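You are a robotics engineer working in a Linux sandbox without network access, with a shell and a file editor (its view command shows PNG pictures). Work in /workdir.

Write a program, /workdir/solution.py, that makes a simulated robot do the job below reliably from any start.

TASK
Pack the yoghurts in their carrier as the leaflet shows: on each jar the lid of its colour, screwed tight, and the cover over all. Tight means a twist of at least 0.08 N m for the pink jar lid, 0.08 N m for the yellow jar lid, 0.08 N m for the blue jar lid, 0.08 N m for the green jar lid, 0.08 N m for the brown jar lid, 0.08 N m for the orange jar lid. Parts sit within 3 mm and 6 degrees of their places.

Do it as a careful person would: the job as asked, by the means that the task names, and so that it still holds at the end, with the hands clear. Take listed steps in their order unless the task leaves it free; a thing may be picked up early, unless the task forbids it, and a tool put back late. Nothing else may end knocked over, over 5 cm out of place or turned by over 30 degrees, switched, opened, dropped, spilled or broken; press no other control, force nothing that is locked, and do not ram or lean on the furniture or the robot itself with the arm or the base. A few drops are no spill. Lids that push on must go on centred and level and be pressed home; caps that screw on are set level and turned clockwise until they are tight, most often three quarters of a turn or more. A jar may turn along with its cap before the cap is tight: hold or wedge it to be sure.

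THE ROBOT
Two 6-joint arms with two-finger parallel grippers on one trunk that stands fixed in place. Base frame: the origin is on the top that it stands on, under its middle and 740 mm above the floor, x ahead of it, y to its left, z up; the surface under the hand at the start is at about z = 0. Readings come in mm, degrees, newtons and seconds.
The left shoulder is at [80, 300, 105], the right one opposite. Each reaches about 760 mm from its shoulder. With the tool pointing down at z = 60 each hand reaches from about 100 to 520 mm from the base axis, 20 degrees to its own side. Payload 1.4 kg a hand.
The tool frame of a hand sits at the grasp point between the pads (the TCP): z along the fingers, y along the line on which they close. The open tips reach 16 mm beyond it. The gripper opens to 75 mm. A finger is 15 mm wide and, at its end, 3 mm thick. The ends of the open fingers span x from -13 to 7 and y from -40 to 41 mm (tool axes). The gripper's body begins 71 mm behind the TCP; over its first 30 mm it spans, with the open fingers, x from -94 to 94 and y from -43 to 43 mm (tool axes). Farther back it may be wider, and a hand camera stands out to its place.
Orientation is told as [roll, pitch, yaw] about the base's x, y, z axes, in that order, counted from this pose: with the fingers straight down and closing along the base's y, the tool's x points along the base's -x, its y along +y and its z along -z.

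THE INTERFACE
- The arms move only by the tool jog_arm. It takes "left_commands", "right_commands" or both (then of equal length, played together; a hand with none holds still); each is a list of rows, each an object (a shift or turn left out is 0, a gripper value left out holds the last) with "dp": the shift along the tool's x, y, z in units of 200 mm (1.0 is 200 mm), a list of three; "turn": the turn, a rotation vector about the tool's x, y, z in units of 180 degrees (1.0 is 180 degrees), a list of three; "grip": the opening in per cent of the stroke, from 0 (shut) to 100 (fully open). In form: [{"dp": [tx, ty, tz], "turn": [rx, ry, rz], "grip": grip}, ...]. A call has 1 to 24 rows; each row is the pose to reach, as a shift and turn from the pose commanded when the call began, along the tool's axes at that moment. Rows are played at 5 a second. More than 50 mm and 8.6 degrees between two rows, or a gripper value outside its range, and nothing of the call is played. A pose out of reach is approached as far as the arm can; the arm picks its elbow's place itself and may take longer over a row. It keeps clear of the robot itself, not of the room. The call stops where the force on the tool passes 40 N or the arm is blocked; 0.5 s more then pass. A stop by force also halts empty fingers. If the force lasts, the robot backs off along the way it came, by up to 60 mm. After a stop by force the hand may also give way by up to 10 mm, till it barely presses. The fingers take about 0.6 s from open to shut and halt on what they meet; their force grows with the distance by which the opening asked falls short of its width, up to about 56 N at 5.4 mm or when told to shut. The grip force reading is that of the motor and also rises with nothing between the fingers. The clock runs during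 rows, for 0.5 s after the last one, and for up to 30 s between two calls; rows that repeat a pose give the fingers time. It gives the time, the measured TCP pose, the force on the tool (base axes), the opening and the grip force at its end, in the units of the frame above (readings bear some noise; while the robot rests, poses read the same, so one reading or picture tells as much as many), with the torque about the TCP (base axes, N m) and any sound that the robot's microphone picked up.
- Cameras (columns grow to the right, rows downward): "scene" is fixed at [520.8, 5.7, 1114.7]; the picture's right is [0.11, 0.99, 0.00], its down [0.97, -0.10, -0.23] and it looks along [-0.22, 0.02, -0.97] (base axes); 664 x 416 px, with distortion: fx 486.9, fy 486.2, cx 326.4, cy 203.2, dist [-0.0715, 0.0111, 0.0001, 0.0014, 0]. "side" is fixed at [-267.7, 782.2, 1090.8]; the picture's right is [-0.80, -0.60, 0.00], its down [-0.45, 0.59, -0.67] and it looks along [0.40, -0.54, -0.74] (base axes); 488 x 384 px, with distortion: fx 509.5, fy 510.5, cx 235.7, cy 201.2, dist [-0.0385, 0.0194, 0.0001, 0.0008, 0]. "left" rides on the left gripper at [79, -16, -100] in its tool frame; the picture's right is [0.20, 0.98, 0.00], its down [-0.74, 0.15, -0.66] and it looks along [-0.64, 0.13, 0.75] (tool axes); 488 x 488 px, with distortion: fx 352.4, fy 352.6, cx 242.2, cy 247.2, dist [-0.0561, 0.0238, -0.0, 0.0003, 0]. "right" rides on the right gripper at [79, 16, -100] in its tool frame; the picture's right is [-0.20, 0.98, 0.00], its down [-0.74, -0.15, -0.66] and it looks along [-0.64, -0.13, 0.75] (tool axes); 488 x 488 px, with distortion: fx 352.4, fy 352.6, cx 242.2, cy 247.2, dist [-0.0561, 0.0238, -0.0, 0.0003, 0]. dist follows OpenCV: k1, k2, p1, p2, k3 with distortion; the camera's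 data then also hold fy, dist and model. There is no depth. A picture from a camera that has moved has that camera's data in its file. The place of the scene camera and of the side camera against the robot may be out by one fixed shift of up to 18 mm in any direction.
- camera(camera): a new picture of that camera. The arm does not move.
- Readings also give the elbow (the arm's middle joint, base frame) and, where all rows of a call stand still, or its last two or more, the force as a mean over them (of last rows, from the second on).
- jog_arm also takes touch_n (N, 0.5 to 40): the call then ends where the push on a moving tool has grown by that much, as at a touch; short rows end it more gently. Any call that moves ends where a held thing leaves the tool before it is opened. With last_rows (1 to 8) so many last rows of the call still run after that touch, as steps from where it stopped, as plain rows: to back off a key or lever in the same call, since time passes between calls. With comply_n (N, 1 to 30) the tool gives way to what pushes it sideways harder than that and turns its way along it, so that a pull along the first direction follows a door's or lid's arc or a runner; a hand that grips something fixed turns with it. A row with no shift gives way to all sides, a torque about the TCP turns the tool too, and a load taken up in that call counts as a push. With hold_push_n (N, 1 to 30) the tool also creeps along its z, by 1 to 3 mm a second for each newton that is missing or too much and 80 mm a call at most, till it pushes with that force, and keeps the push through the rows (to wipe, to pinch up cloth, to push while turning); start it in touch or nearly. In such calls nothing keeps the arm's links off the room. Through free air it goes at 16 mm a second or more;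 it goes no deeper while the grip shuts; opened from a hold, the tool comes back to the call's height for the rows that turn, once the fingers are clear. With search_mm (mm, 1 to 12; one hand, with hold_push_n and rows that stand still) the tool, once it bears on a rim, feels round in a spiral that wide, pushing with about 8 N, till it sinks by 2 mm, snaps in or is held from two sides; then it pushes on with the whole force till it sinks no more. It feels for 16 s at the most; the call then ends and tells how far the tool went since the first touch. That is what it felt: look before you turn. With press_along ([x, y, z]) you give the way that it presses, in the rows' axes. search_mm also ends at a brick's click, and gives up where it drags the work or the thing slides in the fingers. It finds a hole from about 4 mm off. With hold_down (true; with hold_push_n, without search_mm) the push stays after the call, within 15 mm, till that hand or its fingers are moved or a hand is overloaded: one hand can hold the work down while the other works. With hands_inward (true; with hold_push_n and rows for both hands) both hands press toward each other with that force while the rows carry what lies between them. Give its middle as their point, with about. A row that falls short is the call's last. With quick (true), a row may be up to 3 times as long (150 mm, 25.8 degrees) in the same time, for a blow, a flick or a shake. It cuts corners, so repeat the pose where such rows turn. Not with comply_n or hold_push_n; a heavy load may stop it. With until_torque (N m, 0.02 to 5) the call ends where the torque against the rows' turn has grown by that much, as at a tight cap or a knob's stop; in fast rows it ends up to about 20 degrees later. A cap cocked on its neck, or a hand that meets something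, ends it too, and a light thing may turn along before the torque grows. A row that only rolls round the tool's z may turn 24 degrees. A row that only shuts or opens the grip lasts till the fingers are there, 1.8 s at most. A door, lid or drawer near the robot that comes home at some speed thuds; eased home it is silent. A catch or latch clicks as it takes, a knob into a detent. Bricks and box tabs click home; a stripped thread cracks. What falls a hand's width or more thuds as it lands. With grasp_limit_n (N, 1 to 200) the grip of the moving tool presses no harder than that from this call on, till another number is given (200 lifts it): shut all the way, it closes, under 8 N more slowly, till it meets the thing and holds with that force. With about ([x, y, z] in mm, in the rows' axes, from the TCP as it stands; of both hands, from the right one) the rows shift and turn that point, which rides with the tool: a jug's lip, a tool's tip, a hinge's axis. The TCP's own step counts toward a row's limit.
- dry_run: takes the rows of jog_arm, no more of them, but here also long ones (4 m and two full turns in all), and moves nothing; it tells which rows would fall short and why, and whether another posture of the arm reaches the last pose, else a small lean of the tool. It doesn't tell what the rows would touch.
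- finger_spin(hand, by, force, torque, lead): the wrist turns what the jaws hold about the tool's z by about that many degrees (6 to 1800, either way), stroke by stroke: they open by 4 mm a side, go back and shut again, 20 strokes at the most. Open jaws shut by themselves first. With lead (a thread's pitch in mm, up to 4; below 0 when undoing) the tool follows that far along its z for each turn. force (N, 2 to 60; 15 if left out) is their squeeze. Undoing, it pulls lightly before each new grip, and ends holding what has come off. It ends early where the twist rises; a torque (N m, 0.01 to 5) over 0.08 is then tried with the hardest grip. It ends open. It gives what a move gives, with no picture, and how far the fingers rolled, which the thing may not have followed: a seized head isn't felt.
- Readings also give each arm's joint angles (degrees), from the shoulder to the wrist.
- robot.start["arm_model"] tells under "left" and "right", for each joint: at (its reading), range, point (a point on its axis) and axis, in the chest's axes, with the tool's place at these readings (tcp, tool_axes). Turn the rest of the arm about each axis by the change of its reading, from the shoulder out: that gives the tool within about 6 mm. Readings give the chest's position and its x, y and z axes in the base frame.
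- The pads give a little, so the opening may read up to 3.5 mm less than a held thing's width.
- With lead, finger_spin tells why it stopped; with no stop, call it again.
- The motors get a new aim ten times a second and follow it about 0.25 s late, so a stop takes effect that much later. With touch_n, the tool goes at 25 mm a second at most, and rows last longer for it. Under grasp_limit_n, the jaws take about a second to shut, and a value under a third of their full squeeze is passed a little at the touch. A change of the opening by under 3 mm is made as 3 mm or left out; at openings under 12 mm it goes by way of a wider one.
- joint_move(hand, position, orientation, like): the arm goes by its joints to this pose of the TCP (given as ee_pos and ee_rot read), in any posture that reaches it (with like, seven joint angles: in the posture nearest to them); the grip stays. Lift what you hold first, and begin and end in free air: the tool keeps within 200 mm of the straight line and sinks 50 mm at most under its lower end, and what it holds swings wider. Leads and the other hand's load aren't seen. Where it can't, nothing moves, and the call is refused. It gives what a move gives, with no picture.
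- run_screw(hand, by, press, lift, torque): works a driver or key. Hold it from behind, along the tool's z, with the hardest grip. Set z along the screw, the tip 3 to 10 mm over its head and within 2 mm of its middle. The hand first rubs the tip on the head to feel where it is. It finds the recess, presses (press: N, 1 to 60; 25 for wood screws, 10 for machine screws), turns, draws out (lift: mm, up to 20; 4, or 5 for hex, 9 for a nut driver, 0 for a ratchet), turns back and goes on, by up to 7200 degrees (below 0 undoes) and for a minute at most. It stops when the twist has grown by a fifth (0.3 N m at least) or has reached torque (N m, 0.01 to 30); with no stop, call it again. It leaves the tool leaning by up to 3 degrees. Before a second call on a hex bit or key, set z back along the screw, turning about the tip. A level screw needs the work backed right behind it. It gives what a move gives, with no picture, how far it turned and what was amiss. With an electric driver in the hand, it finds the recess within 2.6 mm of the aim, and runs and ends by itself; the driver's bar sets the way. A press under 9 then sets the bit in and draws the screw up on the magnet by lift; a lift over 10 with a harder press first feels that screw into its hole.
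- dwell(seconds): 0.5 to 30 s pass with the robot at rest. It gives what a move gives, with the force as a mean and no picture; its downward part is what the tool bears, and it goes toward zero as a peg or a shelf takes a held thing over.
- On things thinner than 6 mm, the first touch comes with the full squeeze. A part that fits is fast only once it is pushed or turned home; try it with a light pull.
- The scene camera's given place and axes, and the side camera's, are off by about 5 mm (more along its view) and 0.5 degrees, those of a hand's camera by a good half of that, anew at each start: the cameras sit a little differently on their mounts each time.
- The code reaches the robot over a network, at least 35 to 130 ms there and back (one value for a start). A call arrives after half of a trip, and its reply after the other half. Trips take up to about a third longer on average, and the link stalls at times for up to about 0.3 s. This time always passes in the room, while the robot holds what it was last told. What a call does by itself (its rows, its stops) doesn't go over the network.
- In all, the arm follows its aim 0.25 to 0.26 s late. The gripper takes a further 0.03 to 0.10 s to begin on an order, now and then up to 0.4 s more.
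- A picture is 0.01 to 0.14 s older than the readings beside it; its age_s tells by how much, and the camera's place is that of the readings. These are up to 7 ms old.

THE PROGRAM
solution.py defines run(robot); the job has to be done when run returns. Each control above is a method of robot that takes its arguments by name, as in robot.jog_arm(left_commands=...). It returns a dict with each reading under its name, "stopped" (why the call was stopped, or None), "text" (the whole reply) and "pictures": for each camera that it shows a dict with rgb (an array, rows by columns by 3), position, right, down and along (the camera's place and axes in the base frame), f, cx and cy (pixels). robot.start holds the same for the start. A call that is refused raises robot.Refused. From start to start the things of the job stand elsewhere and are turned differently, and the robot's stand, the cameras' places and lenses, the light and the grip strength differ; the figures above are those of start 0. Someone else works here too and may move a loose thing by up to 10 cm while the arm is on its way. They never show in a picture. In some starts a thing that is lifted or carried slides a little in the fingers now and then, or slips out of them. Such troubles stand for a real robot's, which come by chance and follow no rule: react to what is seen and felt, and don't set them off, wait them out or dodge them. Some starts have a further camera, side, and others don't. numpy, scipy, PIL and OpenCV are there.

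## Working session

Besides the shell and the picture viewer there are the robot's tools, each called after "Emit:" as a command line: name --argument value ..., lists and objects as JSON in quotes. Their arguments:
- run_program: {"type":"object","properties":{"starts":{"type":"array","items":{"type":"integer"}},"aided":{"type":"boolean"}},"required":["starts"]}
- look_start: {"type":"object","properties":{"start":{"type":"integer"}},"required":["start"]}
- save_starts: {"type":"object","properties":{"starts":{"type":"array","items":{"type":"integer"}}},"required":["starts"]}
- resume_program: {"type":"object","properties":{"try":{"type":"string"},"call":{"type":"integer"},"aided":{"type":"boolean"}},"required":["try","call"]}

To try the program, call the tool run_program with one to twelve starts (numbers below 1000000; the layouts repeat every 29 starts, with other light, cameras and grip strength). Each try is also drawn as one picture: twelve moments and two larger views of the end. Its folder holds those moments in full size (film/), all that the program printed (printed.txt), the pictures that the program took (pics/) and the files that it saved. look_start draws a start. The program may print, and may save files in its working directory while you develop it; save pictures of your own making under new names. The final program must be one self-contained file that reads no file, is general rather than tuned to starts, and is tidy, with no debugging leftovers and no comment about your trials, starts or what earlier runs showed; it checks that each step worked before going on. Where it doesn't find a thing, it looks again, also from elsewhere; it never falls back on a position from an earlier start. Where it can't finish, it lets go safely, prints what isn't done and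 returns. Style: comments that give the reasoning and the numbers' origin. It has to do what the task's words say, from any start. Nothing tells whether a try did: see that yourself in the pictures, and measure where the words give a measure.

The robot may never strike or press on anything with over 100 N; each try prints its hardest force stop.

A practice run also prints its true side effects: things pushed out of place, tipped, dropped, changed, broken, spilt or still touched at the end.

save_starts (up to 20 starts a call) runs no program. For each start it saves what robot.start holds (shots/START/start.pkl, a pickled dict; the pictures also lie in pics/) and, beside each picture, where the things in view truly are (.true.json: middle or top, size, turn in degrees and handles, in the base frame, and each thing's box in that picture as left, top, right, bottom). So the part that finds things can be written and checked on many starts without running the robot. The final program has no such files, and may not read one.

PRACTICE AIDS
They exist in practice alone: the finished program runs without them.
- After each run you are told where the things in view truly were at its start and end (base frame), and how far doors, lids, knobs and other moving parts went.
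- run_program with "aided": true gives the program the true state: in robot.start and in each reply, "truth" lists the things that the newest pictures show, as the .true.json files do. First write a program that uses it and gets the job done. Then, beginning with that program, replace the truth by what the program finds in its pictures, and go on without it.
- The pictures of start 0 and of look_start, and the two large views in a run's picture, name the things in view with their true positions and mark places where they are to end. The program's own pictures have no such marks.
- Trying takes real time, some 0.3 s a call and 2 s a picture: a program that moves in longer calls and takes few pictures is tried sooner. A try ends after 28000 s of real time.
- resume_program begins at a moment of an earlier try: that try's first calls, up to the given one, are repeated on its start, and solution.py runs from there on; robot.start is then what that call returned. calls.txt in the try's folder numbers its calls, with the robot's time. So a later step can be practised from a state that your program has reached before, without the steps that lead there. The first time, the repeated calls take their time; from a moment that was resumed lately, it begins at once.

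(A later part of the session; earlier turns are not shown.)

```bash
cd /workdir && cat src/30_arm.py src/40_view.py
```

```text
# ---------------------------------------------------------------- driving an arm

PARKED = np.array([0., -55., 118., 75., 0., 0.])                # folded back over the arm's own base


class Trouble(Exception):
    """A step did not go as planned."""


class Link:
    """The robot and its latest readings."""

    def __init__(self, robot):
        self.robot, self.readings = robot, dict(robot.start)

    def call(self, control, **arguments):
        try:
            reply = getattr(self.robot, control)(**arguments)
        except self.robot.Refused as refusal:
            raise Trouble(f'{control} was refused: {refusal}')
        self.readings.update(reply)
        return reply


class Arm:
    """One arm. Its true joint angles q are the read ones plus offsets, and its true base lies a little off the told
    one. Both are found by looking at the carrier."""

    def __init__(self, link, name):
        self.link, self.name, self.side = link, name, 1 if name == 'left' else -1
        self.base = self.told_base = np.array([60., 300. * self.side, 105.])
        self.offsets = np.zeros(6)
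        self.mount = np.zeros(6)                # how the camera truly sits, against its told place in the tool frame
        self.white = np.zeros(3)                # the log of the colour in which that camera shows white
        self.aim = self.read_pose()             # the pose commanded last; rows count from it
        self.aim_known = False
        self.first_q = self.q
        self.landmark = None                    # the carrier's pose as this arm's camera has been finding it
        self.held, self.grip = None, None       # the thing in the hand, and its pose in the tool frame

    def reading(self, key):
        return self.link.readings[f'{self.name}_{key}']

    def read_pose(self):
        return pose(Rotation.from_euler('xyz', self.reading('ee_rot'), degrees=True).as_matrix() @ DOWN,
                    self.reading('ee_pos'))

    @property
    def q(self):
        return inverse(self.told_base, self.read_pose()) + self.offsets

    @property
    def tool(self):
        return self.forward(self.q)

    @property
    def width(self):
        return self.reading('gripper_width')

    def forward(self, q):
        return forward(self.base, q)

    def solve(self, M):
        return inverse(self.base, M)

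    def limits(self):
        """The ranges, less two degrees, as both the readings and the true angles have to keep to them."""
        low, high = JOINT_MIN + np.maximum(self.offsets, 0) + 2, JOINT_MAX + np.minimum(self.offsets, 0) - 2
        low[2] = FOREARM_BEND + 16              # a nearly straight elbow could tip over
        return low, high

    def clamp(self, q):
        low, high = self.limits()
        return np.clip(q, low + .1, high - .1)

    def slack(self, q):
        """Degrees left to the nearest end of a range; negative where there is no solution."""
        low, high = self.limits()
        return np.nan_to_num(np.minimum(q - low, high - q).min(-1), nan=-1)

    def pedestal(self):
        x, y, _ = self.base
        return [Prism(shift(x, y, 82), (48, 48, 82), 48), block((x - 38, y - 102, 0), (x + 38, y + 102, 12))]

    def load(self):
        """Balls round what the hand holds, in the tool frame."""
        return place_balls(self.grip, BALLS[self.held.kind]) if self.held else None

    @property
    def q_idle(self):
        """Where the arm is while the other one works. With the cover it stays, to be looked at."""
        return self.q if self.held and self.held.kind == 'cover' else PARKED

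    def trunk(self, q):
        _, shoulder, elbow, wrist, _, _ = skeleton(self.base, q)
        return self.pedestal() + [rod(shoulder, elbow, 45), rod(elbow, wrist, 45)]

    def prisms(self, q):
        tool, _, _, _, hub, ahead = skeleton(self.base, q)
        hand = [rod(hub, hub + 75 * ahead, 38), Prism(tool @ shift(5, 0, -145), (105, 60, 85), 30),
                Prism(tool @ shift(-22, 0, -22), (34, self.width / 2 + 20, 40), 10)]
        return self.trunk(q) + hand

    def load_prisms(self, q):
        return self.held.prisms(self.forward(q) @ self.grip) if self.held else []

    def play(self, q, opening=None, **options):
        """Plays rows given as true joint angles, and tells why they were stopped, if they were."""
        targets = forward(self.told_base, np.reshape(q, (-1, 6)) - self.offsets)
        for part in np.array_split(np.arange(len(targets)), -(-len(targets) // 24)):
            rows = []
            for k in part:
                step = untwist(inv(self.aim) @ targets[k])
                rows.append({'dp': (step[:3] / 200).tolist(), 'turn': (step[3:] / 180).tolist()})
                if opening is not None:
                    rows[-1]['grip'] = 100 * opening / FULL_OPENING
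            reply = self.link.call('jog_arm', **{f'{self.name}_commands': rows}, **options)
            self.aim = targets[part[-1]]
            stopped = reply['stopped'] or ('a row fell short' if 'out of reach' in reply['text'] else None)
            if stopped:
                self.aim, self.aim_known = self.read_pose(), False
                return stopped
        return None

    @property
    def q_aim(self):
        return inverse(self.told_base, self.aim) + self.offsets

    def rows_along(self, corners, step):
        """Rows along a path in joint space, within a row's limits, starting and ending gently."""
        fine = np.concatenate([np.linspace(a, b, 40) for a, b in zip(corners[:-1], corners[1:])])
        tools = self.forward(fine)
        moves = inv(tools[:-1]) @ tools[1:]
        turns = np.degrees(np.arccos(np.clip((np.trace(moves, axis1=1, axis2=2) - 2) / 2, -1, 1)))
        gone = np.r_[0, np.cumsum(np.maximum(norm(moves[:, :3, 3]) / step, turns / 7.5) + 1e-9)]
        count = int(np.ceil(gone[-1]))
        shares = np.cumsum([.5] + [1] * (count - 1) + [.5])
        return np.stack([np.interp(shares / shares[-1] * gone[-1], gone, joint) for joint in fine.T], 1)

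    def follow_rows(self, q, opening=None):
        stopped = self.play(q, opening)
        if stopped:
            raise Trouble(f'the {self.name} arm was stopped: {stopped}')

    def follow(self, corners, step=40., opening=None):
        self.follow_rows(self.rows_along([self.q_aim, *corners], step), opening)

    def straight(self, M, step=15.):
        """Moves the aim along a straight line to a pose."""
        start = self.forward(self.q_aim)
        way = untwist(inv(start) @ M)
        q = self.solve(np.array([start @ twist(way * t) for t in np.linspace(0, 1, 7)[1:]]))
        if np.isnan(q).any():
            raise Trouble(f'a straight move is out of the {self.name} arm\'s reach')
        self.follow(self.clamp(q), step)

    def nudge(self, x=0, y=0, z=0, step=15.):
        self.straight(shift(x, y, z) @ self.forward(self.q_aim), step)

    def aim_for(self, M):
        """The joint angles to aim at for the tool to get to a pose, given how far the soft arm is off its aim."""
        q = self.solve(M)
        if np.isnan(q).any():
            raise Trouble(f'a pose is out of the {self.name} arm\'s reach')
        return self.clamp(q + self.q_aim - self.q)

    def miss(self, M):
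        return norm(self.tool[:3, 3] - M[:3, 3])

    def steer(self, M, tolerance=2.):
        """Takes the tool straight to a pose. Friction leaves it up to 5 mm off; more means that it met something."""
        for _ in range(3):
            self.straight(self.forward(self.aim_for(M)))
            if self.miss(M) > 9:
                raise Trouble(f'the {self.name} hand met something on its way')
            if self.miss(M) < tolerance:
                return

    def settle(self, M):
        """Takes the tool to a pose close by within a millimetre. The joints stick within half a degree of their
        aim, so they are rocked by a little more than that, and then ever less."""
        rocking = np.outer(np.repeat([.85, -.72, .6, -.5, .4, -.3, 0], 2), [.7, 1, 1, 1, 1, 1])
        self.steer(M, 9)
        for _ in range(3):
            self.follow_rows(self.aim_for(M) + rocking)
            if self.miss(M) < .7:
                return

    def set_opening(self, opening, **options):
        stopped = self.link.call('jog_arm', **{f'{self.name}_commands': [{'grip': 100 * opening / FULL_OPENING}] * 2},
                                 **options)['stopped']
        if stopped:
            self.aim, self.aim_known = self.read_pose(), False

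    def find_aim(self):
        """Rows count from the commanded pose, which no reading tells after a stop. In free air a move by the
        joints, which takes an absolute pose, makes it known again."""
        if not self.aim_known:
            here = self.read_pose()
            angles = Rotation.from_matrix(here[:3, :3] @ DOWN).as_euler('xyz', degrees=True)
            try:
                self.link.call('joint_move', hand=self.name, position=here[:3, 3].tolist(), orientation=angles.tolist())
            except Trouble:
                return
            self.aim, self.aim_known = here, True


# ---------------------------------------------------------------- pictures

def told_eye(side):
    """The told pose of a hand camera in the tool frame (x right, y down, z along its view)."""
    return twist((78.6, -16.2, -99., -34.33, -27.98, 74.72) if side > 0 else (78.6, 16.3, -99.4, -29.49, -36.2, 96.87))


def sample(image, pixels):
    flat = np.clip(pixels.reshape(-1, 2), -1, 4000).astype(np.float32)
    count = len(flat)
    flat = np.resize(flat, (count // 1000 + 1, 1000, 2))        # remap takes no very long rows
    values = cv2.remap(image, flat, None, cv2.INTER_LINEAR, borderMode=cv2.BORDER_REPLICATE)
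    return values.reshape((-1,) + image.shape[2:])[:count].reshape(pixels.shape[:-1] + image.shape[2:])


# Measured tints. Each spreads along a line, from its glossy to its shaded look.
TINTS = {'pink': ((.45, .22), (.68, .3)), 'yellow': ((.06, -.6), (.2, -1.5)), 'blue': ((-.16, .42), (-.47, .7)),
         'green': ((-.4, -.5), (-.7, -.72)), 'brown': ((.3, -.13), (.44, -.38)), 'orange': ((.42, -.55), (.66, -1.15)),
         'sheen': ((.33, -.17), (.45, -.5)), 'grey to wood': ((-.15, .18), (.21, -.3)),
         'berry yoghurts': ((-.01, .28), (.19, .08)), 'green and yellow yoghurt': ((-.05, -.23), (.06, -.3)),
         'chocolate yoghurt': ((.15, -.1), (.24, -.22))}


def off_line(tints, start, end):
    x, y, (dx, dy) = tints[..., 0] - start[0], tints[..., 1] - start[1], (end[0] - start[0], end[1] - start[1])
    along = np.clip((x * dx + y * dy) / (dx * dx + dy * dy), 0, 1)
    return np.hypot(x - along * dx, y - along * dy)


class View:
    """One picture of a hand camera."""

    recent = collections.OrderedDict()          # images made from pictures; keeping all would fill the memory

    def __init__(self, arm, picture, blockers=()):
        self.arm, self.opening = arm, arm.width
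        self.blockers = list(blockers)          # prisms round the parts of the robot that hide things from it
        self.rgb = picture['rgb']
        self.focal = np.array([picture['f'], picture.get('fy', picture['f'])])
        self.centre = np.array([picture['cx'], picture['cy']])
        self.distortion = np.asarray(picture.get('dist', np.zeros(5)), float)
        told = pose(np.c_[picture['right'], picture['down'], picture['along']], picture['position'])
        self.q_read = inverse(arm.told_base, told @ inv(told_eye(arm.side)))
        self.update()

    def update(self):
        """Works out what depends on the arm's calibration."""
        self.eye = twist(self.arm.mount) @ told_eye(self.arm.side)
        self.tool = self.arm.forward(self.q_read + self.arm.offsets)
        self.at = self.tool @ self.eye
        self.stamp, self.colours = object(), None

    def pixels(self, points):
        """Where points given in the camera's frame show in the picture."""
        xy = points[..., :2] / np.maximum(points[..., 2:], 1)
        x, y = xy[..., 0], xy[..., 1]
        k1, k2, p1, p2 = self.distortion[:4]
        r2 = np.minimum(x * x + y * y, 2)       # beyond the picture's corners the polynomial means nothing
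        k = 1 + k1 * r2 + k2 * r2 * r2
        bent = np.stack([x * k + 2 * p1 * x * y + p2 * (r2 + 2 * x * x),
                         y * k + p1 * (r2 + 2 * y * y) + 2 * p2 * x * y], -1)
        return np.where(points[..., 2:] > 1, bent * self.focal + self.centre, -1000.)

    def project(self, points):
        return self.pixels((points - self.at[:3, 3]) @ self.at[:3, :3])

    def rays(self, pixels):
        K = np.array([[self.focal[0], 0, self.centre[0]], [0, self.focal[1], self.centre[1]], [0, 0, 1]])
        xy = cv2.undistortPoints(np.reshape(pixels, (-1, 1, 2)).astype(float), K, self.distortion)[:, 0]
        return np.c_[xy, np.ones(len(xy))] @ self.at[:3, :3].T

    def on_level(self, pixels, z):
        """The points at height z that show at these pixels."""
        rays = self.rays(pixels)
        return self.at[:3, 3] + rays * ((z - self.at[2, 3]) / np.minimum(rays[:, 2], -1e-3))[:, None]

    def cached(self, key, make):
        key = self.stamp, key
        View.recent[key] = image = View.recent.pop(key) if key in View.recent else make()
        if len(View.recent) > 45:
            View.recent.popitem(last=False)
        return image

    def hand_mask(self):
        """1 where the picture shows the room, 0 on the fingers, their rail and the picture's rim."""
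        mask = np.zeros(self.rgb.shape[:2], np.uint8)
        mask[2:-2, 2:-2] = 1
        parts = [np.array([(x, sign * (self.opening / 2 + y), z) for z, least, thickness in pair
                           for x in (least, FINGER_EDGE) for y in (0, thickness)])
                 for sign in (-1, 1) for pair in zip(FINGER[:-1], FINGER[1:])]
        parts.append(np.array(combinations((-94, 9), (-62, 62), (-70, -100))).T)
        for corners in parts:
            seen = self.pixels(carry(inv(self.eye), corners))
            hull = cv2.convexHull(np.round(seen).astype(np.int32))
            cv2.fillConvexPoly(mask, hull, 0)
            cv2.polylines(mask, [hull], True, 0, 5 if self.arm.mount.any() else 24)
        return mask.astype(np.float32)

    @property
    def free(self):
        return self.cached('free', self.hand_mask)

    @property
    def smooth(self):
        return self.cached('smooth', lambda: cv2.GaussianBlur(self.rgb.astype(np.float32), (0, 0), .7))

    @property
    def lightness(self):
        """High on white things only, whatever the exposure: the log of the weakest colour."""
        return self.cached('lightness', lambda: np.log(self.smooth.min(2) + 20))

    @property
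    def tint(self):
        """The logs of red and of blue over green: zero on white, and much the same in light and shade."""
        def make():
            logs = np.log(self.smooth + 4) - self.arm.white
            return (logs[..., ::2] - logs[..., 1:2]).astype(np.float32)
        return self.cached('tint', make)

    @property
    def blueness(self):
        return self.cached('blueness', lambda: self.tint[..., 1] - self.tint[..., 0])

    def sort_colours(self):
        away = {key: off_line(self.tint, *ends) for key, ends in TINTS.items()}
        # Orange under a sheen has the tint of brown, but brown is darker than most of a picture.
        bright = np.log((self.smooth[..., 0] + 4) / np.float32(np.percentile(self.smooth[::4, ::4, 0] + 4, 75)))
        away['brown'] += .6 * np.maximum(bright + .2, 0)
        away['orange'] = np.minimum(away['orange'], away.pop('sheen') + .6 * np.maximum(-bright, 0))
        first = second = np.full_like(bright, np.inf)
        for values in away.values():
            first, second = np.minimum(first, values), np.minimum(second, np.maximum(first, values))
        for key in POCKETS:
            other = np.where(away[key] > first, first, second)
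            yield key, (255 * np.clip(1.8 * other / (other + away[key] + .01) - .45, 0, 1)).astype(np.uint8)

    def colour(self, name):
        """1 where the picture has the colour of this lid and label, falling to 0 toward any other known tint."""
        self.colours = self.colours or dict(self.sort_colours())
        return self.cached(name, lambda: self.colours[name] / np.float32(255))


def sweet_poses(arm, target, distances):
    """Tool poses from which the camera sees the target in the part of its picture that the fingers leave free."""
    target = np.asarray(target, float)
    outward = target - arm.base
    bearing, slant, spin, distance = combinations(np.arange(-180, 180, 20), (0, 12, 24, 36, 48, 60),
                                                  np.arange(-180, 180, 30), distances)
    ray = rot(2, np.degrees(np.arctan2(outward[1], outward[0])) + bearing) @ rot(1, -slant)
    R = ray @ rot(2, spin) @ DOWN @ rot(1, 21)  # that part lies 21 degrees off the tool's z
    camera = target + distance[:, None] * ray[..., 2]
    return pose(R, camera - R @ told_eye(arm.side)[:3, 3])


# ---------------------------------------------------------------- fitting a shape's edges to pictures

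class Edges:
    """Points on edges of a shape, in its own frame, with each edge's direction and a way toward the side on which
    the image is high. A step of less than `least` in the image counts as no edge.

    With `sharp`, any change of colour in the picture counts as a step as long as the image is high beside it."""

    def __init__(self, points, along, inward, image, least, weight=1., sharp=False):
        self.points, self.along, self.inward = points, along, inward
        self.image, self.least, self.weight, self.sharp = image, least, weight, sharp


def hidden(view, points, prisms):
    """Which points lie behind one of the prisms. Each line of sight is probed where it passes the prism."""
    way, length = unit(view.at[:3, 3] - points), norm(view.at[:3, 3] - points)
    result = np.zeros(len(points), bool)
    for prism in [*prisms, *view.blockers]:
        offset, size = prism.at[:3, 3] - points, norm(prism.half)
        along = (offset * way).sum(1)
        near = np.flatnonzero((norm(offset - along[:, None] * way) < size) & (along > -size) & ~result)
        if len(near):
            steps = np.clip(along[near, None] + np.linspace(-size, size, 19), 4, length[near, None])
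            result[near] = (prism.distance(points[near, None] + way[near, None] * steps[..., None]) < 1.5).any(1)
    return result


def seek_edges(view, at, edges, reach, prisms):
    """Looks across each edge for the steepest step within reach (pixels).

    Gives the points that can be seen, the pixels of their steps, the normals there, and which have a step."""
    points = carry(at, edges.points)
    pixels = view.project(points)
    along = unit(view.project(points + edges.along @ at[:3, :3].T) - pixels)
    normals = along[:, ::-1] * [1, -1]
    inward = view.project(points + edges.inward @ at[:3, :3].T) - pixels
    normals *= np.where((inward * normals).sum(1) < 0, -1, 1)[:, None]
    pitch = max(.5, reach / 8)
    offsets = np.arange(-round(reach / pitch) - 3, round(reach / pitch) + 4) * pitch
    across = pixels[:, None] + offsets[:, None] * normals[:, None]
    free = sample(view.free, across) > .99
    seen = free[:, abs(offsets) < 2.1].all(1) & ~hidden(view, points, prisms)
    profile = sample(edges.image, across)
    steps = profile[:, 4:] - profile[:, :-4]
    if edges.sharp:
        rgb = sample(view.smooth, across)
        inner = sample(edges.image, across[:, 4:] + normals[:, None])
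        steps = inner * norm(rgb[:, 4:] - rgb[:, :-4]) / (rgb.mean((1, 2)) + 20)[:, None]
    steps *= free[:, 4:] & free[:, :-4]
    offsets = offsets[2:-2]
    k = 1 + (steps * (1 - .4 * (offsets / reach) ** 2))[:, 1:-1].argmax(1)          # prefer the nearer of two steps
    before, peak, after = (steps[np.arange(len(k)), k + d] for d in (-1, 0, 1))
    offset = offsets[k] + pitch * np.clip(.5 * (before - after) / np.minimum(before - 2 * peak + after, -1e-6), -1, 1)
    return edges.points[seen], (pixels + offset[:, None] * normals)[seen], normals[seen], (peak > edges.least)[seen]


NUDGES = np.array([twist(x) for x in np.r_[np.zeros((1, 6)), .1 * np.eye(6)]])


def snap(at, views, outline, reaches, prior=None, prisms=()):
    """Moves a pose until the shape's edges lie on steps in the views, searching ever less far (reaches, in mm).

    outline(at, view) lists the shape's Edges; prior(poses) gives further residuals, in standard deviations. The
    last view is trusted; calibration leaves each of the others about 2 mm off against it.
    Returns the pose, and for each view how many edge points lie on a step and how many can be seen."""
    shifts = np.zeros((len(views), 3))
    stiffness = np.r_[[.004] * 6, [1 / 2 ** 2] * (shifts.size - 3), [1e6] * 3]
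    for reach in reaches:
        found = []
        for k, view in enumerate(views):
            own = at @ shift(*shifts[k])
            far = max(reach * view.focal[0] / max(norm(at[:3, 3] - view.at[:3, 3]), 60), 2)         # in pixels
            found += [(k, far, edges.weight, *seek_edges(view, own, edges, far, prisms))
                      for edges in outline(own, view) if len(edges.points)]
        for _ in range(3):
            near = at @ NUDGES
            parts = [] if prior is None else [(len(views) - 1, prior(near))]
            for k, far, weight, points, steps, normals, good in found:
                pixels = views[k].project(carry(near, points[good] + shifts[k]))
                miss = ((pixels - steps[good]) * normals[good]).sum(-1)
                # Errors along an edge are alike, so a point is trusted to 1.5 pixels only; far ones are outliers.
                parts.append((k, miss * weight / 1.5 / np.sqrt(1 + (miss[0] / (.25 * far)) ** 2)))
            curvature, gradient = np.diag(stiffness), stiffness * np.r_[np.zeros(6), shifts.ravel()]
            for k, rows in parts:
                slopes = np.zeros((len(stiffness), rows.shape[1]))
                slopes[:6] = (rows[1:] - rows[0]) / .1
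                slopes[6 + 3 * k:9 + 3 * k] = slopes[:3]
                curvature += slopes @ slopes.T
                gradient += slopes @ rows[0]
            step = -np.linalg.solve(curvature, gradient)
            at, shifts = at @ twist(step[:6]), shifts + step[6:].reshape(-1, 3)
    support = np.zeros((len(views), 2))
    for k, far, weight, points, steps, normals, good in found:
        miss = ((views[k].project(carry(at, points + shifts[k])) - steps) * normals).sum(-1)
        support[k] += weight * np.array([(good & (abs(miss) < .6 * far)).sum(), len(points)])
    return at, support


def staying_near(at, mm, degrees):
    """A prior for poses close to this one."""
    def residuals(poses):
        off = inv(at) @ poses
        return np.c_[off[:, :3, 3] / mm, np.degrees(off[:, (2, 0, 1), (1, 2, 0)]) / degrees]
    return residuals


def rectangle(half_x, half_y, z, spacing, middle=(0, 0)):
    """Points along a level rectangle's sides, with the outward normals there."""
    points, normals = [], []
    for normal in np.array([(1, 0), (-1, 0), (0, 1), (0, -1)]):
        half = abs(normal[::-1]) @ (half_x, half_y)
        for t in np.linspace(5 - half, half - 5, max(int(2 * half / spacing), 2)):
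            points.append((*(middle + normal * (half_x, half_y) + t * abs(normal[::-1])), z))
            normals.append((*normal, 0.))
    return np.array(points), np.array(normals)


UP = np.array([0., 0., 1.])
```

```bash
cd /workdir && cat src/45_carrier.py src/50_pots.py
```

```text
# ---------------------------------------------------------------- the carrier, and calibration on it
# Measured in pictures: a 224 x 152 top with six square pockets, on a base that is 6 mm wider all round.

POCKET_HALF, POCKET_FLOOR, LEDGE = 26.1, -12., 10.
CARRIER_TOP = np.array([112., 76., 18.])
# The leaflet's "from above" picture: pink, yellow, blue in the far row, green, brown, orange in the near one.
POCKETS = {'pink': (-76, 40), 'yellow': (0, 40), 'blue': (76, 40),
           'green': (-76, -40), 'brown': (0, -40), 'orange': (76, -40)}
POCKET_RIMS = [np.concatenate(part) for part in
               zip(*(rectangle(POCKET_HALF, POCKET_HALF, CARRIER_TOP[2], 8, middle) for middle in POCKETS.values()))]
TOP_RIM = rectangle(*CARRIER_TOP, 12)
CARRIER_Z = 2 * BOARD_HALF[2] + CARRIER_HALF[2]


def facing(at, view, points, normals):
    """The cosine between each normal and the way to the camera."""
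    return (unit(carry(inv(at), view.at[None, :3, 3]) - points) * normals).sum(-1)


def carrier_outline(at, view):
    points, normals = POCKET_RIMS
    edges = [Edges(points, np.cross(normals, UP), normals, view.lightness, .035)]
    points, normals = TOP_RIM
    edges.append(Edges(points, np.cross(normals, UP), -normals, view.lightness, .035))
    return edges


def carrier_guesses(view, count):
    """Poses at which the picture, flattened onto the level of the carrier's top, looks most like that top."""
    cell, half = 5., 28
    x, y = np.meshgrid(np.arange(40, 760, cell), np.arange(-520, 520, cell), indexing='ij')
    pixels = view.project(np.stack([x, y, np.full_like(x, CARRIER_Z + CARRIER_TOP[2])], -1))
    free = (sample(view.free, pixels) > .5).astype(np.float32)
    flat = sample(cv2.GaussianBlur(view.lightness, (0, 0), 2), pixels) * free
    grid = np.stack(np.meshgrid(*[np.arange(-half, half + 1) * cell] * 2, indexing='ij'), -1)
    guesses = []
    for yaw in np.arange(-160, 20, 6):
        u, v = np.moveaxis(abs(grid @ rot(2, yaw)[:2, :2]), -1, 0)
        inside = ((u < 112) & (v < 76)).astype(np.float32)
        white = inside * ~((abs(wrap(u, 76)) < 25) & (abs(v - 40) < 25))
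        area, bright, total, on_white, squares = (
            cv2.filter2D(image, -1, kernel, borderType=cv2.BORDER_CONSTANT) for image, kernel in
            ((free, inside), (free, white), (flat, inside), (flat, white), (flat * flat, inside)))
        area = np.maximum(area, 1)
        spread = np.maximum(squares - total ** 2 / area, 0) + .005 * area
        match = (on_white - total * bright / area) / np.sqrt(spread * np.maximum(bright - bright ** 2 / area, 1))
        match *= np.sqrt(area / inside.sum())
        peaks = np.argwhere((match == cv2.dilate(match, np.ones((9, 9)))) & (match > .25))
        guesses += [(match[i, j], x[i, j], y[i, j], yaw) for i, j in peaks]
    chosen = []
    for guess in sorted(guesses, reverse=True):
        if len(chosen) < count and all(np.hypot(guess[1] - c[1], guess[2] - c[2]) > 20 or
                                       abs(wrap(guess[3] - c[3], 180)) > 8 for c in chosen):
            chosen.append(guess)
    return [shift(x, y, CARRIER_Z) @ turn(2, yaw) for _, x, y, yaw in chosen]


def see_carrier(view, expected=None, search=True, prisms=lambda at: (), outline=carrier_outline):
    """The carrier's pose as this view shows it, or None."""
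    def lying_flat(poses):
        return np.c_[np.degrees(poses[:, :2, 2]) / 3, (poses[:, 2, 3] - CARRIER_Z) / 8] * view.arm.mount.any()

    def fit(guess, reaches):
        at, support = snap(guess, [view], outline, reaches, lying_flat, prisms(guess))
        on_steps, seen = support[0]
        plausible = tilt(at) < 12 and abs(at[2, 3] - CARRIER_Z) < 45 and on_steps > max(40, .6 * seen)
        return (3 * on_steps - 2 * seen, at) if plausible else (-np.inf, None)

    if expected is not None:
        at = fit(expected, (5, 3, 1.5, 1, 1))[1]
        if at is not None or not search:
            return at
    guesses = carrier_guesses(view, 8)
    if expected is not None:
        guesses += [expected @ shift(x, y) for x, y in zip(*combinations((-18, 0, 18), (-18, 0, 18)))]
        guesses = [at @ turn(2, 180 * np.round(heading(inv(at) @ expected) / 180)) for at in guesses]
    fits = [fit(guess, (16, 12, 8, 5, 3, 1.5, 1)) for guess in guesses]
    return max(fits, key=lambda f: f[0], default=(0, None))[1]


def white_of(sightings):
    """The log of the colour of the carrier's white top in these views."""
    strip = np.array([(x, 0, CARRIER_TOP[2]) for x in range(-100, 101, 10)])
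    colours = np.concatenate([sample(view.rgb, pixels)[sample(view.free, pixels) > .9]
                              for view, at in sightings for pixels in [view.pixels(carry(at, strip))]]) + 4.
    return np.median(np.log(colours / colours[:, 1:2]), 0)


def errors_of(arm, z):
    """An arm's joint offsets, camera mount and base for 15 numbers given in standard deviations.

    The spreads were measured: most of the error lies in the wrist, and whatever the offsets are, the tool's place
    reads about right in the posture in which the arm starts."""
    offsets = z[:6] * (.7, .6, .7, 3, 1.5, 2.2)
    mount = z[6:12] * (2.5, 2.5, 2.5, .3, .3, .3)
    moved = forward(arm.told_base, arm.first_q + offsets) - forward(arm.told_base, arm.first_q)
    return offsets, mount, arm.told_base - moved[:3, 3] + (-2.5, -1.5, 0) + 2 * z[12:]


def calibrate(arms, sightings):
    """Finds each arm's errors from views of the carrier, and gives the carrier's last pose.

    A sighting is a view with the carrier's pose in its camera's frame. All must put the carrier at one place, or at
    two if it was moved in between."""
    noise = np.array([.5, .5, .5, .15, .15, .15])
    seen = np.array([at for _, at in sightings])
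    rough = np.array([view.at for view, _ in sightings]) @ seen
    halves = np.round((heading(rough) - heading(rough[-1])) / 180)      # the carrier looks the same both ways round
    seen, rough = seen @ turn(2, 180 * halves), rough @ turn(2, 180 * halves)
    q_read = np.array([view.q_read for view, _ in sightings])
    owner = np.array([arms.index(view.arm) for view, _ in sightings])

    def solve(first_after):
        def places(z):
            return np.array([shift(*rough[k, :2, 3], CARRIER_Z) @ turn(2, heading(rough[k])) @
                             twist(part * [30, 30, .6, .4, .4, 5]) for k, part in ((0, z[30:36]), (-1, z[36:]))])

        def residuals(z):
            miss = inv(places(z))[(np.arange(len(seen)) >= first_after).astype(int)]
            for k, arm in enumerate(arms):
                offsets, mount, base = errors_of(arm, z[15 * k:15 * k + 15])
                own = owner == k
                miss[own] = (miss[own] @ forward(base, q_read[own] + offsets) @ twist(mount) @
                             told_eye(arm.side) @ seen[own])
            turns = Rotation.from_matrix(miss[:, :3, :3]).as_rotvec(degrees=True)
            return np.r_[(np.c_[miss[:, :3, 3], turns] / noise).ravel(), z]

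        rough_fit = least_squares(residuals, np.zeros(42), loss='soft_l1', f_scale=3, max_nfev=15)
        fit = least_squares(residuals, rough_fit.x, loss='cauchy', f_scale=3, max_nfev=15)
        return fit.cost + (15 if first_after else 0), fit.x, places(fit.x)[1]

    best = solve(0)
    if best[0] > 15 + 5 * len(seen):            # noise alone costs about 3 a view
        best = min([best] + [solve(k) for k in range(1, len(seen))], key=lambda fit: fit[0])
    for k, arm in enumerate(arms):
        arm.offsets, arm.mount, arm.base = errors_of(arm, best[1][15 * k:15 * k + 15])
        if k in owner:
            arm.white = white_of([sighting for sighting in sightings if sighting[0].arm is arm])
    return best[2]


# ---------------------------------------------------------------- seeing lids and jars
# A lid is seen by its colour. The glass of a jar hardly shows, so a jar is seen by its label band. Both are a loop
# round their z axis, the lid's closed by two faces.

BAND_Z = 5.2                                    # the band's middle lies this far above the jar's


def matt(cosine):
    """1 where a lid's flat face shows its colour, 0 where it is seen at such a slant that it only gleams."""
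    return np.clip((abs(cosine) - .25) / .15, 0, 1)


class Loop:
    def __init__(self, half, corner, half_height, closed):
        self.half_height = half_height
        flat, arc = 2 * (half - corner), np.pi / 2 * corner
        quarter, gone = combinations(range(4), (np.arange(14) + .5) / 14 * (flat + arc))
        self.normals = rot(2, 90 * quarter + np.degrees(np.maximum(gone - flat, 0) / corner))[..., 0]
        sides = rot(2, 90 * quarter)
        self.ring = flat / 2 * sides[..., 0] + (np.minimum(gone, flat) - flat / 2)[:, None] * sides[..., 1]
        self.ring += corner * self.normals
        # The skin: points, and their normals made as long as the area that each stands for. The rows miss the text.
        area = (flat + arc) / 7 * half_height / 2
        skin = [(self.ring[k % 2::2] + z * half_height * UP, area * self.normals[k % 2::2])
                for k, z in enumerate((-.8, -.4, .4, .8))]
        for end in (UP, -UP) if closed else ():
            skin.append((half * sunflower(50) + half_height * end, np.tile(np.pi * half ** 2 / 50 * end, (50, 1))))
        self.points, self.areas = (np.concatenate(part) for part in zip(*skin))

    def overlap(self, poses, view, colour):
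        """For each pose the area (mm2) that would show in the view, and how much of that has the colour."""
        way = unit(carry(inv(poses), view.at[None, :3, 3]) - self.points)
        pixels = view.project(carry(poses, self.points))
        shown = np.maximum((way * self.areas).sum(-1), 0) * sample(view.free, pixels)
        shown *= np.where(self.areas[:, 2] == 0, 1, matt(way[..., 2]))
        return shown.sum(-1), (shown * sample(view.colour(colour), pixels)).sum(-1)

    def rim(self, end, at, view, least):
        """The part of the upper (end 1) or lower rim where the side faces the camera."""
        ring = self.ring + end * self.half_height * UP
        keep = facing(at, view, ring, self.normals) > least
        return ring[keep], np.cross(self.normals[keep], UP), np.tile(-end * UP, (keep.sum(), 1))

    def flanks(self, at, view):
        """The two lines at which the side turns away from the camera."""
        side = facing(at, view, self.ring, self.normals)
        k = np.flatnonzero((side > 0) != (np.roll(side, 1) > 0))
        k = np.repeat(k - (abs(side[k - 1]) < abs(side[k])), 4)
        heights = np.resize([-.75, -.45, .45, .75], len(k)) * self.half_height
        return self.ring[k] + np.outer(heights, UP), np.tile(UP, (len(k), 1)), -self.normals[k]


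def sunflower(count):
    """Points spread evenly over the unit disc."""
    k = np.arange(count) + .5
    return rot(2, 137.5 * k)[..., 0] * np.sqrt(k / count)[:, None]


LID, BAND = Loop(23.7, 23.7, 7.7, True), Loop(25., 10., 10.4, False)      # as fitted to pictures
LOOPS = {'lid': LID, 'jar': BAND}


def loop_outline(kind, colour):
    def band(at, view):
        return [Edges(*part, view.colour(colour), .06, sharp=True)
                for part in (BAND.rim(1, at, view, .2), BAND.rim(-1, at, view, .2), BAND.flanks(at, view))]

    def lid(at, view):
        """The ribbed side mirrors what is round it, so it is the flat face that counts most."""
        cosine = facing(at, view, np.zeros(3), UP)[0]
        end, image = np.copysign(1, cosine), view.colour(colour)
        ring = LID.ring + end * LID.half_height * UP
        far = facing(at, view, ring, LID.normals) <= .1
        far_rim = ring[far], np.cross(LID.normals[far], UP), -LID.normals[far]
        edges = [Edges(*far_rim, image if matt(cosine) > .7 else view.free, .06, sharp=True)]
        return edges + [Edges(*part, image, .06, weight, sharp=True) for part, weight in
                        ((LID.rim(end, at, view, .1), 1), (LID.rim(-end, at, view, .1), .5), (LID.flanks(at, view), .5))]

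    return lid if kind == 'lid' else band


def colour_round(places, view, colour):
    """The area (mm2) of this colour that shows within 42 mm of each place, and the share of that disc in sight."""
    way = unit(places - view.at[:3, 3])
    across = unit(np.cross(way, view.at[:3, 0]))
    disc = 42 * sunflower(160)
    pixels = view.project(places[:, None] + disc[:, :1] * across[:, None] + disc[:, 1:2] * np.cross(way, across)[:, None])
    free = sample(view.free, pixels)
    return np.pi * 42 ** 2 * (free * sample(view.colour(colour), pixels)).mean(1), free.mean(1)


def patches(view, colour):
    """The rays through the middles of the patches of a colour that are large enough for a lid or a band."""
    mask = cv2.morphologyEx((view.colour(colour) * view.free > .5).astype(np.uint8), cv2.MORPH_OPEN, np.ones((3, 3)))
    _, _, stats, middles = cv2.connectedComponentsWithStats(mask)
    if len(middles) < 2:
        return np.zeros((0, 3))
    distance = norm(view.on_level(middles[1:], 30) - view.at[:3, 3])
    large = (stats[1:, cv2.CC_STAT_AREA] * (distance / view.focal[0]) ** 2 > 130) & (distance < 650)
    return unit(view.rays(middles[1:]))[large]


def sharpness(view, places):
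    return np.minimum(1, 300 / norm(places - view.at[:3, 3])) ** 2


def colour_places(views, colour, room, known):
    """Yields places on the table where the views show this colour, the most agreed on first.

    Each patch is put at the height at which most other views have a patch too. That weeds out the leaflets'
    pictures. Patches in line with a yielded place, or with one of the known things (which may grow), are spent."""
    found = [(k, ray) for k, view in enumerate(views) for ray in patches(view, colour) if ray[2] < -.2]
    if not found:
        return
    owner, rays = (np.array(part) for part in zip(*found))
    eyes, z = np.array([views[k].at[:3, 3] for k in owner]), np.arange(10., 200, 10)
    places = eyes[:, None] + rays[:, None] * ((z - eyes[:, 2:]) / rays[:, 2:])[..., None]
    votes = np.tile(-abs(z - 35) / 400, (len(rays), 1))
    for k, view in enumerate(views):
        off_ray = norm(np.cross(places[:, :, None] - view.at[:3, 3], rays[owner == k])).min(-1, initial=1e3)
        hit = np.exp(-.5 * (off_ray / 14) ** 2)
        votes += sharpness(view, places[:, 3:4]) * (hit - .3 * (1 - hit) * sample(view.free, view.project(places)))
    places, votes = places[np.arange(len(rays)), votes.argmax(1)], votes.max(1)
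    votes[~room.on_table(places) | (places[:, 2] > 115)] = 0
    for _ in range(5):
        for thing in known():
            votes[norm(np.cross(thing.at[:3, 3] - eyes, rays)) < 38] = 0
        if votes.max() <= .1:
            return
        place = places[np.argmax(votes)]
        yield place
        votes[norm(np.cross(place - eyes, rays)) < 28] = 0


def agreement(kind, colour, at, views):
    """How well a loop at this pose and the colour near it cover each other, from 0 to 1, and the area (mm2) that
    this rests on."""
    both = either = 0
    for view in views:
        shown, coloured = LOOPS[kind].overlap(at, view, colour)
        weight = sharpness(view, at[:3, 3])
        both += 2 * weight * coloured
        either += weight * (shown + colour_round(at[None, :3, 3], view, colour)[0][0])
    return both / max(either, 1), either / 2


def search_loop(kind, colour, place, views):
    """The loop's pose near a place, by breeding poses: those that cover most colour and least else live on."""
    random = np.random.default_rng(0)

    def jiggled(poses, mm, degrees):
        turns = Rotation.from_rotvec(random.normal(0, degrees, (len(poses), 3)), degrees=True).as_matrix()
        return poses @ pose(turns, random.normal(0, mm, (len(poses), 3)))

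    poses = np.r_[jiggled(np.tile(pose(p=place), (150, 1, 1)), 7, 10) @ turn(2, random.uniform(0, 90, 150)),
                  jiggled(np.tile(pose(p=place), (450 if kind == 'jar' else 50, 1, 1)), 7, 90)]
    for size in 1, .8, .6, .5, .4, .3, .2, .15:
        gain = 0
        for view in views:
            shown, coloured = LOOPS[kind].overlap(poses, view, colour)
            nearer = norm(place - view.at[:3, 3]) / norm(poses[:, :3, 3] - view.at[:3, 3])
            gain += sharpness(view, place) * nearer ** 2 * (coloured - .5 * shown)
        best = poses[np.argsort(-gain)[:int(6 + 24 * size)]]
        poses = np.r_[best, jiggled(np.resize(best, (180, 4, 4)), 5 * size, 14 * size)]
    return best[0]


def best_views(views, place, colour, count=6):
    """The views that show a place best, the very best last."""
    worth = []
    for view in views:
        area, share = colour_round(place[None], view, colour)
        worth.append(share[0] ** 2 * np.clip(area[0] / 600, .2, 1) * (300 / norm(place - view.at[:3, 3])) ** 2)
    return [views[k] for k in np.argsort(worth)[-count:] if worth[k] > .03]


YOGHURT_TINTS = {'pink': (.18, .06), 'yellow': (.05, -.27), 'blue': (.04, .15),
                 'green': (-.04, -.23), 'brown': (.2, -.18), 'orange': (.17, -.25)}


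def mouth_up(colour, band, views):
    """How much more the pictures look as if the jar's mouth lay along the band's +z than along its -z.

    On one side of the band there is yoghurt. On the other there is the neck, whose glass makes things greener."""
    body = np.array(combinations((-18, -6, 6, 18), (-18, -6, 6, 18), (-20, -26, -32, -36))).T
    neck = 12 * sunflower(20) + 28 * UP
    evidence = 0
    for view, end in itertools.product(views, (1, -1)):
        pixels = view.project(carry(band, np.r_[body, neck] * end))
        counts = sample(view.free, pixels) * (1 - sample(view.colour(colour), pixels))
        tints = sample(view.tint, pixels)
        unlike = np.minimum(norm(tints - YOGHURT_TINTS[colour]), .2)
        unlike[len(body):] = np.clip(tints[len(body):].sum(1) / 2, -.15, .05)
        evidence -= end * np.average(unlike, weights=counts + 1e-6) * sharpness(view, band[:3, 3])
    return evidence / len(views)


def fit_lid(colour, guess, views, prisms=()):
    """An outline alone leaves a lid's tilt open, so the fit starts from several and the best supported one wins."""
    place = pose(p=guess[:3, 3])
    starts = [place, guess] + [place @ turn(2, way) @ turn(0, 22) for way in range(0, 360, 60)]
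    fits = [snap(at, views, loop_outline('lid', colour), (4, 3, 2, 1, 1), prisms=prisms) for at in starts]
    at, support = max(fits, key=lambda fit: 2 * fit[1][:, 0].sum() - fit[1][:, 1].sum())
    return (at if at[2, 2] > 0 else at @ turn(0, 180)), support


def fit_jar(colour, band, views, prisms=(), mouth=None):
    """The jar's pose from a guess at its band's. The mouth's way may be known; a jar on end has it upward."""
    band, support = snap(band, views, loop_outline('jar', colour), (4, 3, 2, 1, 1), prisms=prisms)
    if mouth is not None and abs(band[:3, 2] @ mouth) > .85:
        right_way = band[:3, 2] @ mouth
    else:
        right_way = band[2, 2] if abs(band[2, 2]) > .4 else mouth_up(colour, band, views)
    return band @ turn(0, 0 if right_way > 0 else 180) @ shift(z=-BAND_Z), support


def loop_pose(thing, at):
    return at @ shift(z=BAND_Z) if thing.kind == 'jar' else at


def merit(thing, at, support, views):
    """From 0 to 1; true fits reach 0.4 to 0.9, and a lid's shape on a jar or a jar's on a lid mostly under 0.3."""
    cover, area = agreement(thing.kind, thing.colour, loop_pose(thing, at), views)
    on_steps, seen = support.sum(0)
    return cover * on_steps / (seen + 15) * area / (area + 150) * (-5 < at[2, 3] < 140)


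def find_pot(thing, place, views):
    """The merit and the pose of a lid or jar near a place."""
    chosen = best_views(views, place, thing.colour)
    guess = search_loop(thing.kind, thing.colour, place, chosen) if chosen else None
    if guess is None or agreement(thing.kind, thing.colour, guess, chosen)[0] < .45:
        return 0, None
    chosen = best_views(views, guess[:3, 3], thing.colour)
    at, support = (fit_lid if thing.kind == 'lid' else fit_jar)(thing.colour, guess, chosen)
    return merit(thing, at, support, chosen), at


def outline_of(thing):
    """The outline of a lid, a jar or the cover, in the thing's own frame."""
    if thing.kind == 'cover':
        return cover_outline
    return lambda at, view: moved_edges(loop_outline(thing.kind, thing.colour), at, loop_pose(thing, pose()), view)


def moved_edges(outline, at, within, view):
    """The edges of a shape that sits within another one."""
    parts = outline(at @ within, view)
    for edges in parts:
        edges.points = carry(within, edges.points)
        edges.along, edges.inward = edges.along @ within[:3, :3].T, edges.inward @ within[:3, :3].T
    return parts


def refit(thing, at, views, prior=None, prisms=(), reaches=(6, 4, 3, 2, 1, 1)):
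    """Refines a pose that is nearly right. Also gives the share of the outline that the last view bears out."""
    at, support = snap(at, views, outline_of(thing), reaches, prior, prisms)
    return at, support[-1, 0] / (support[-1, 1] + 6)
```

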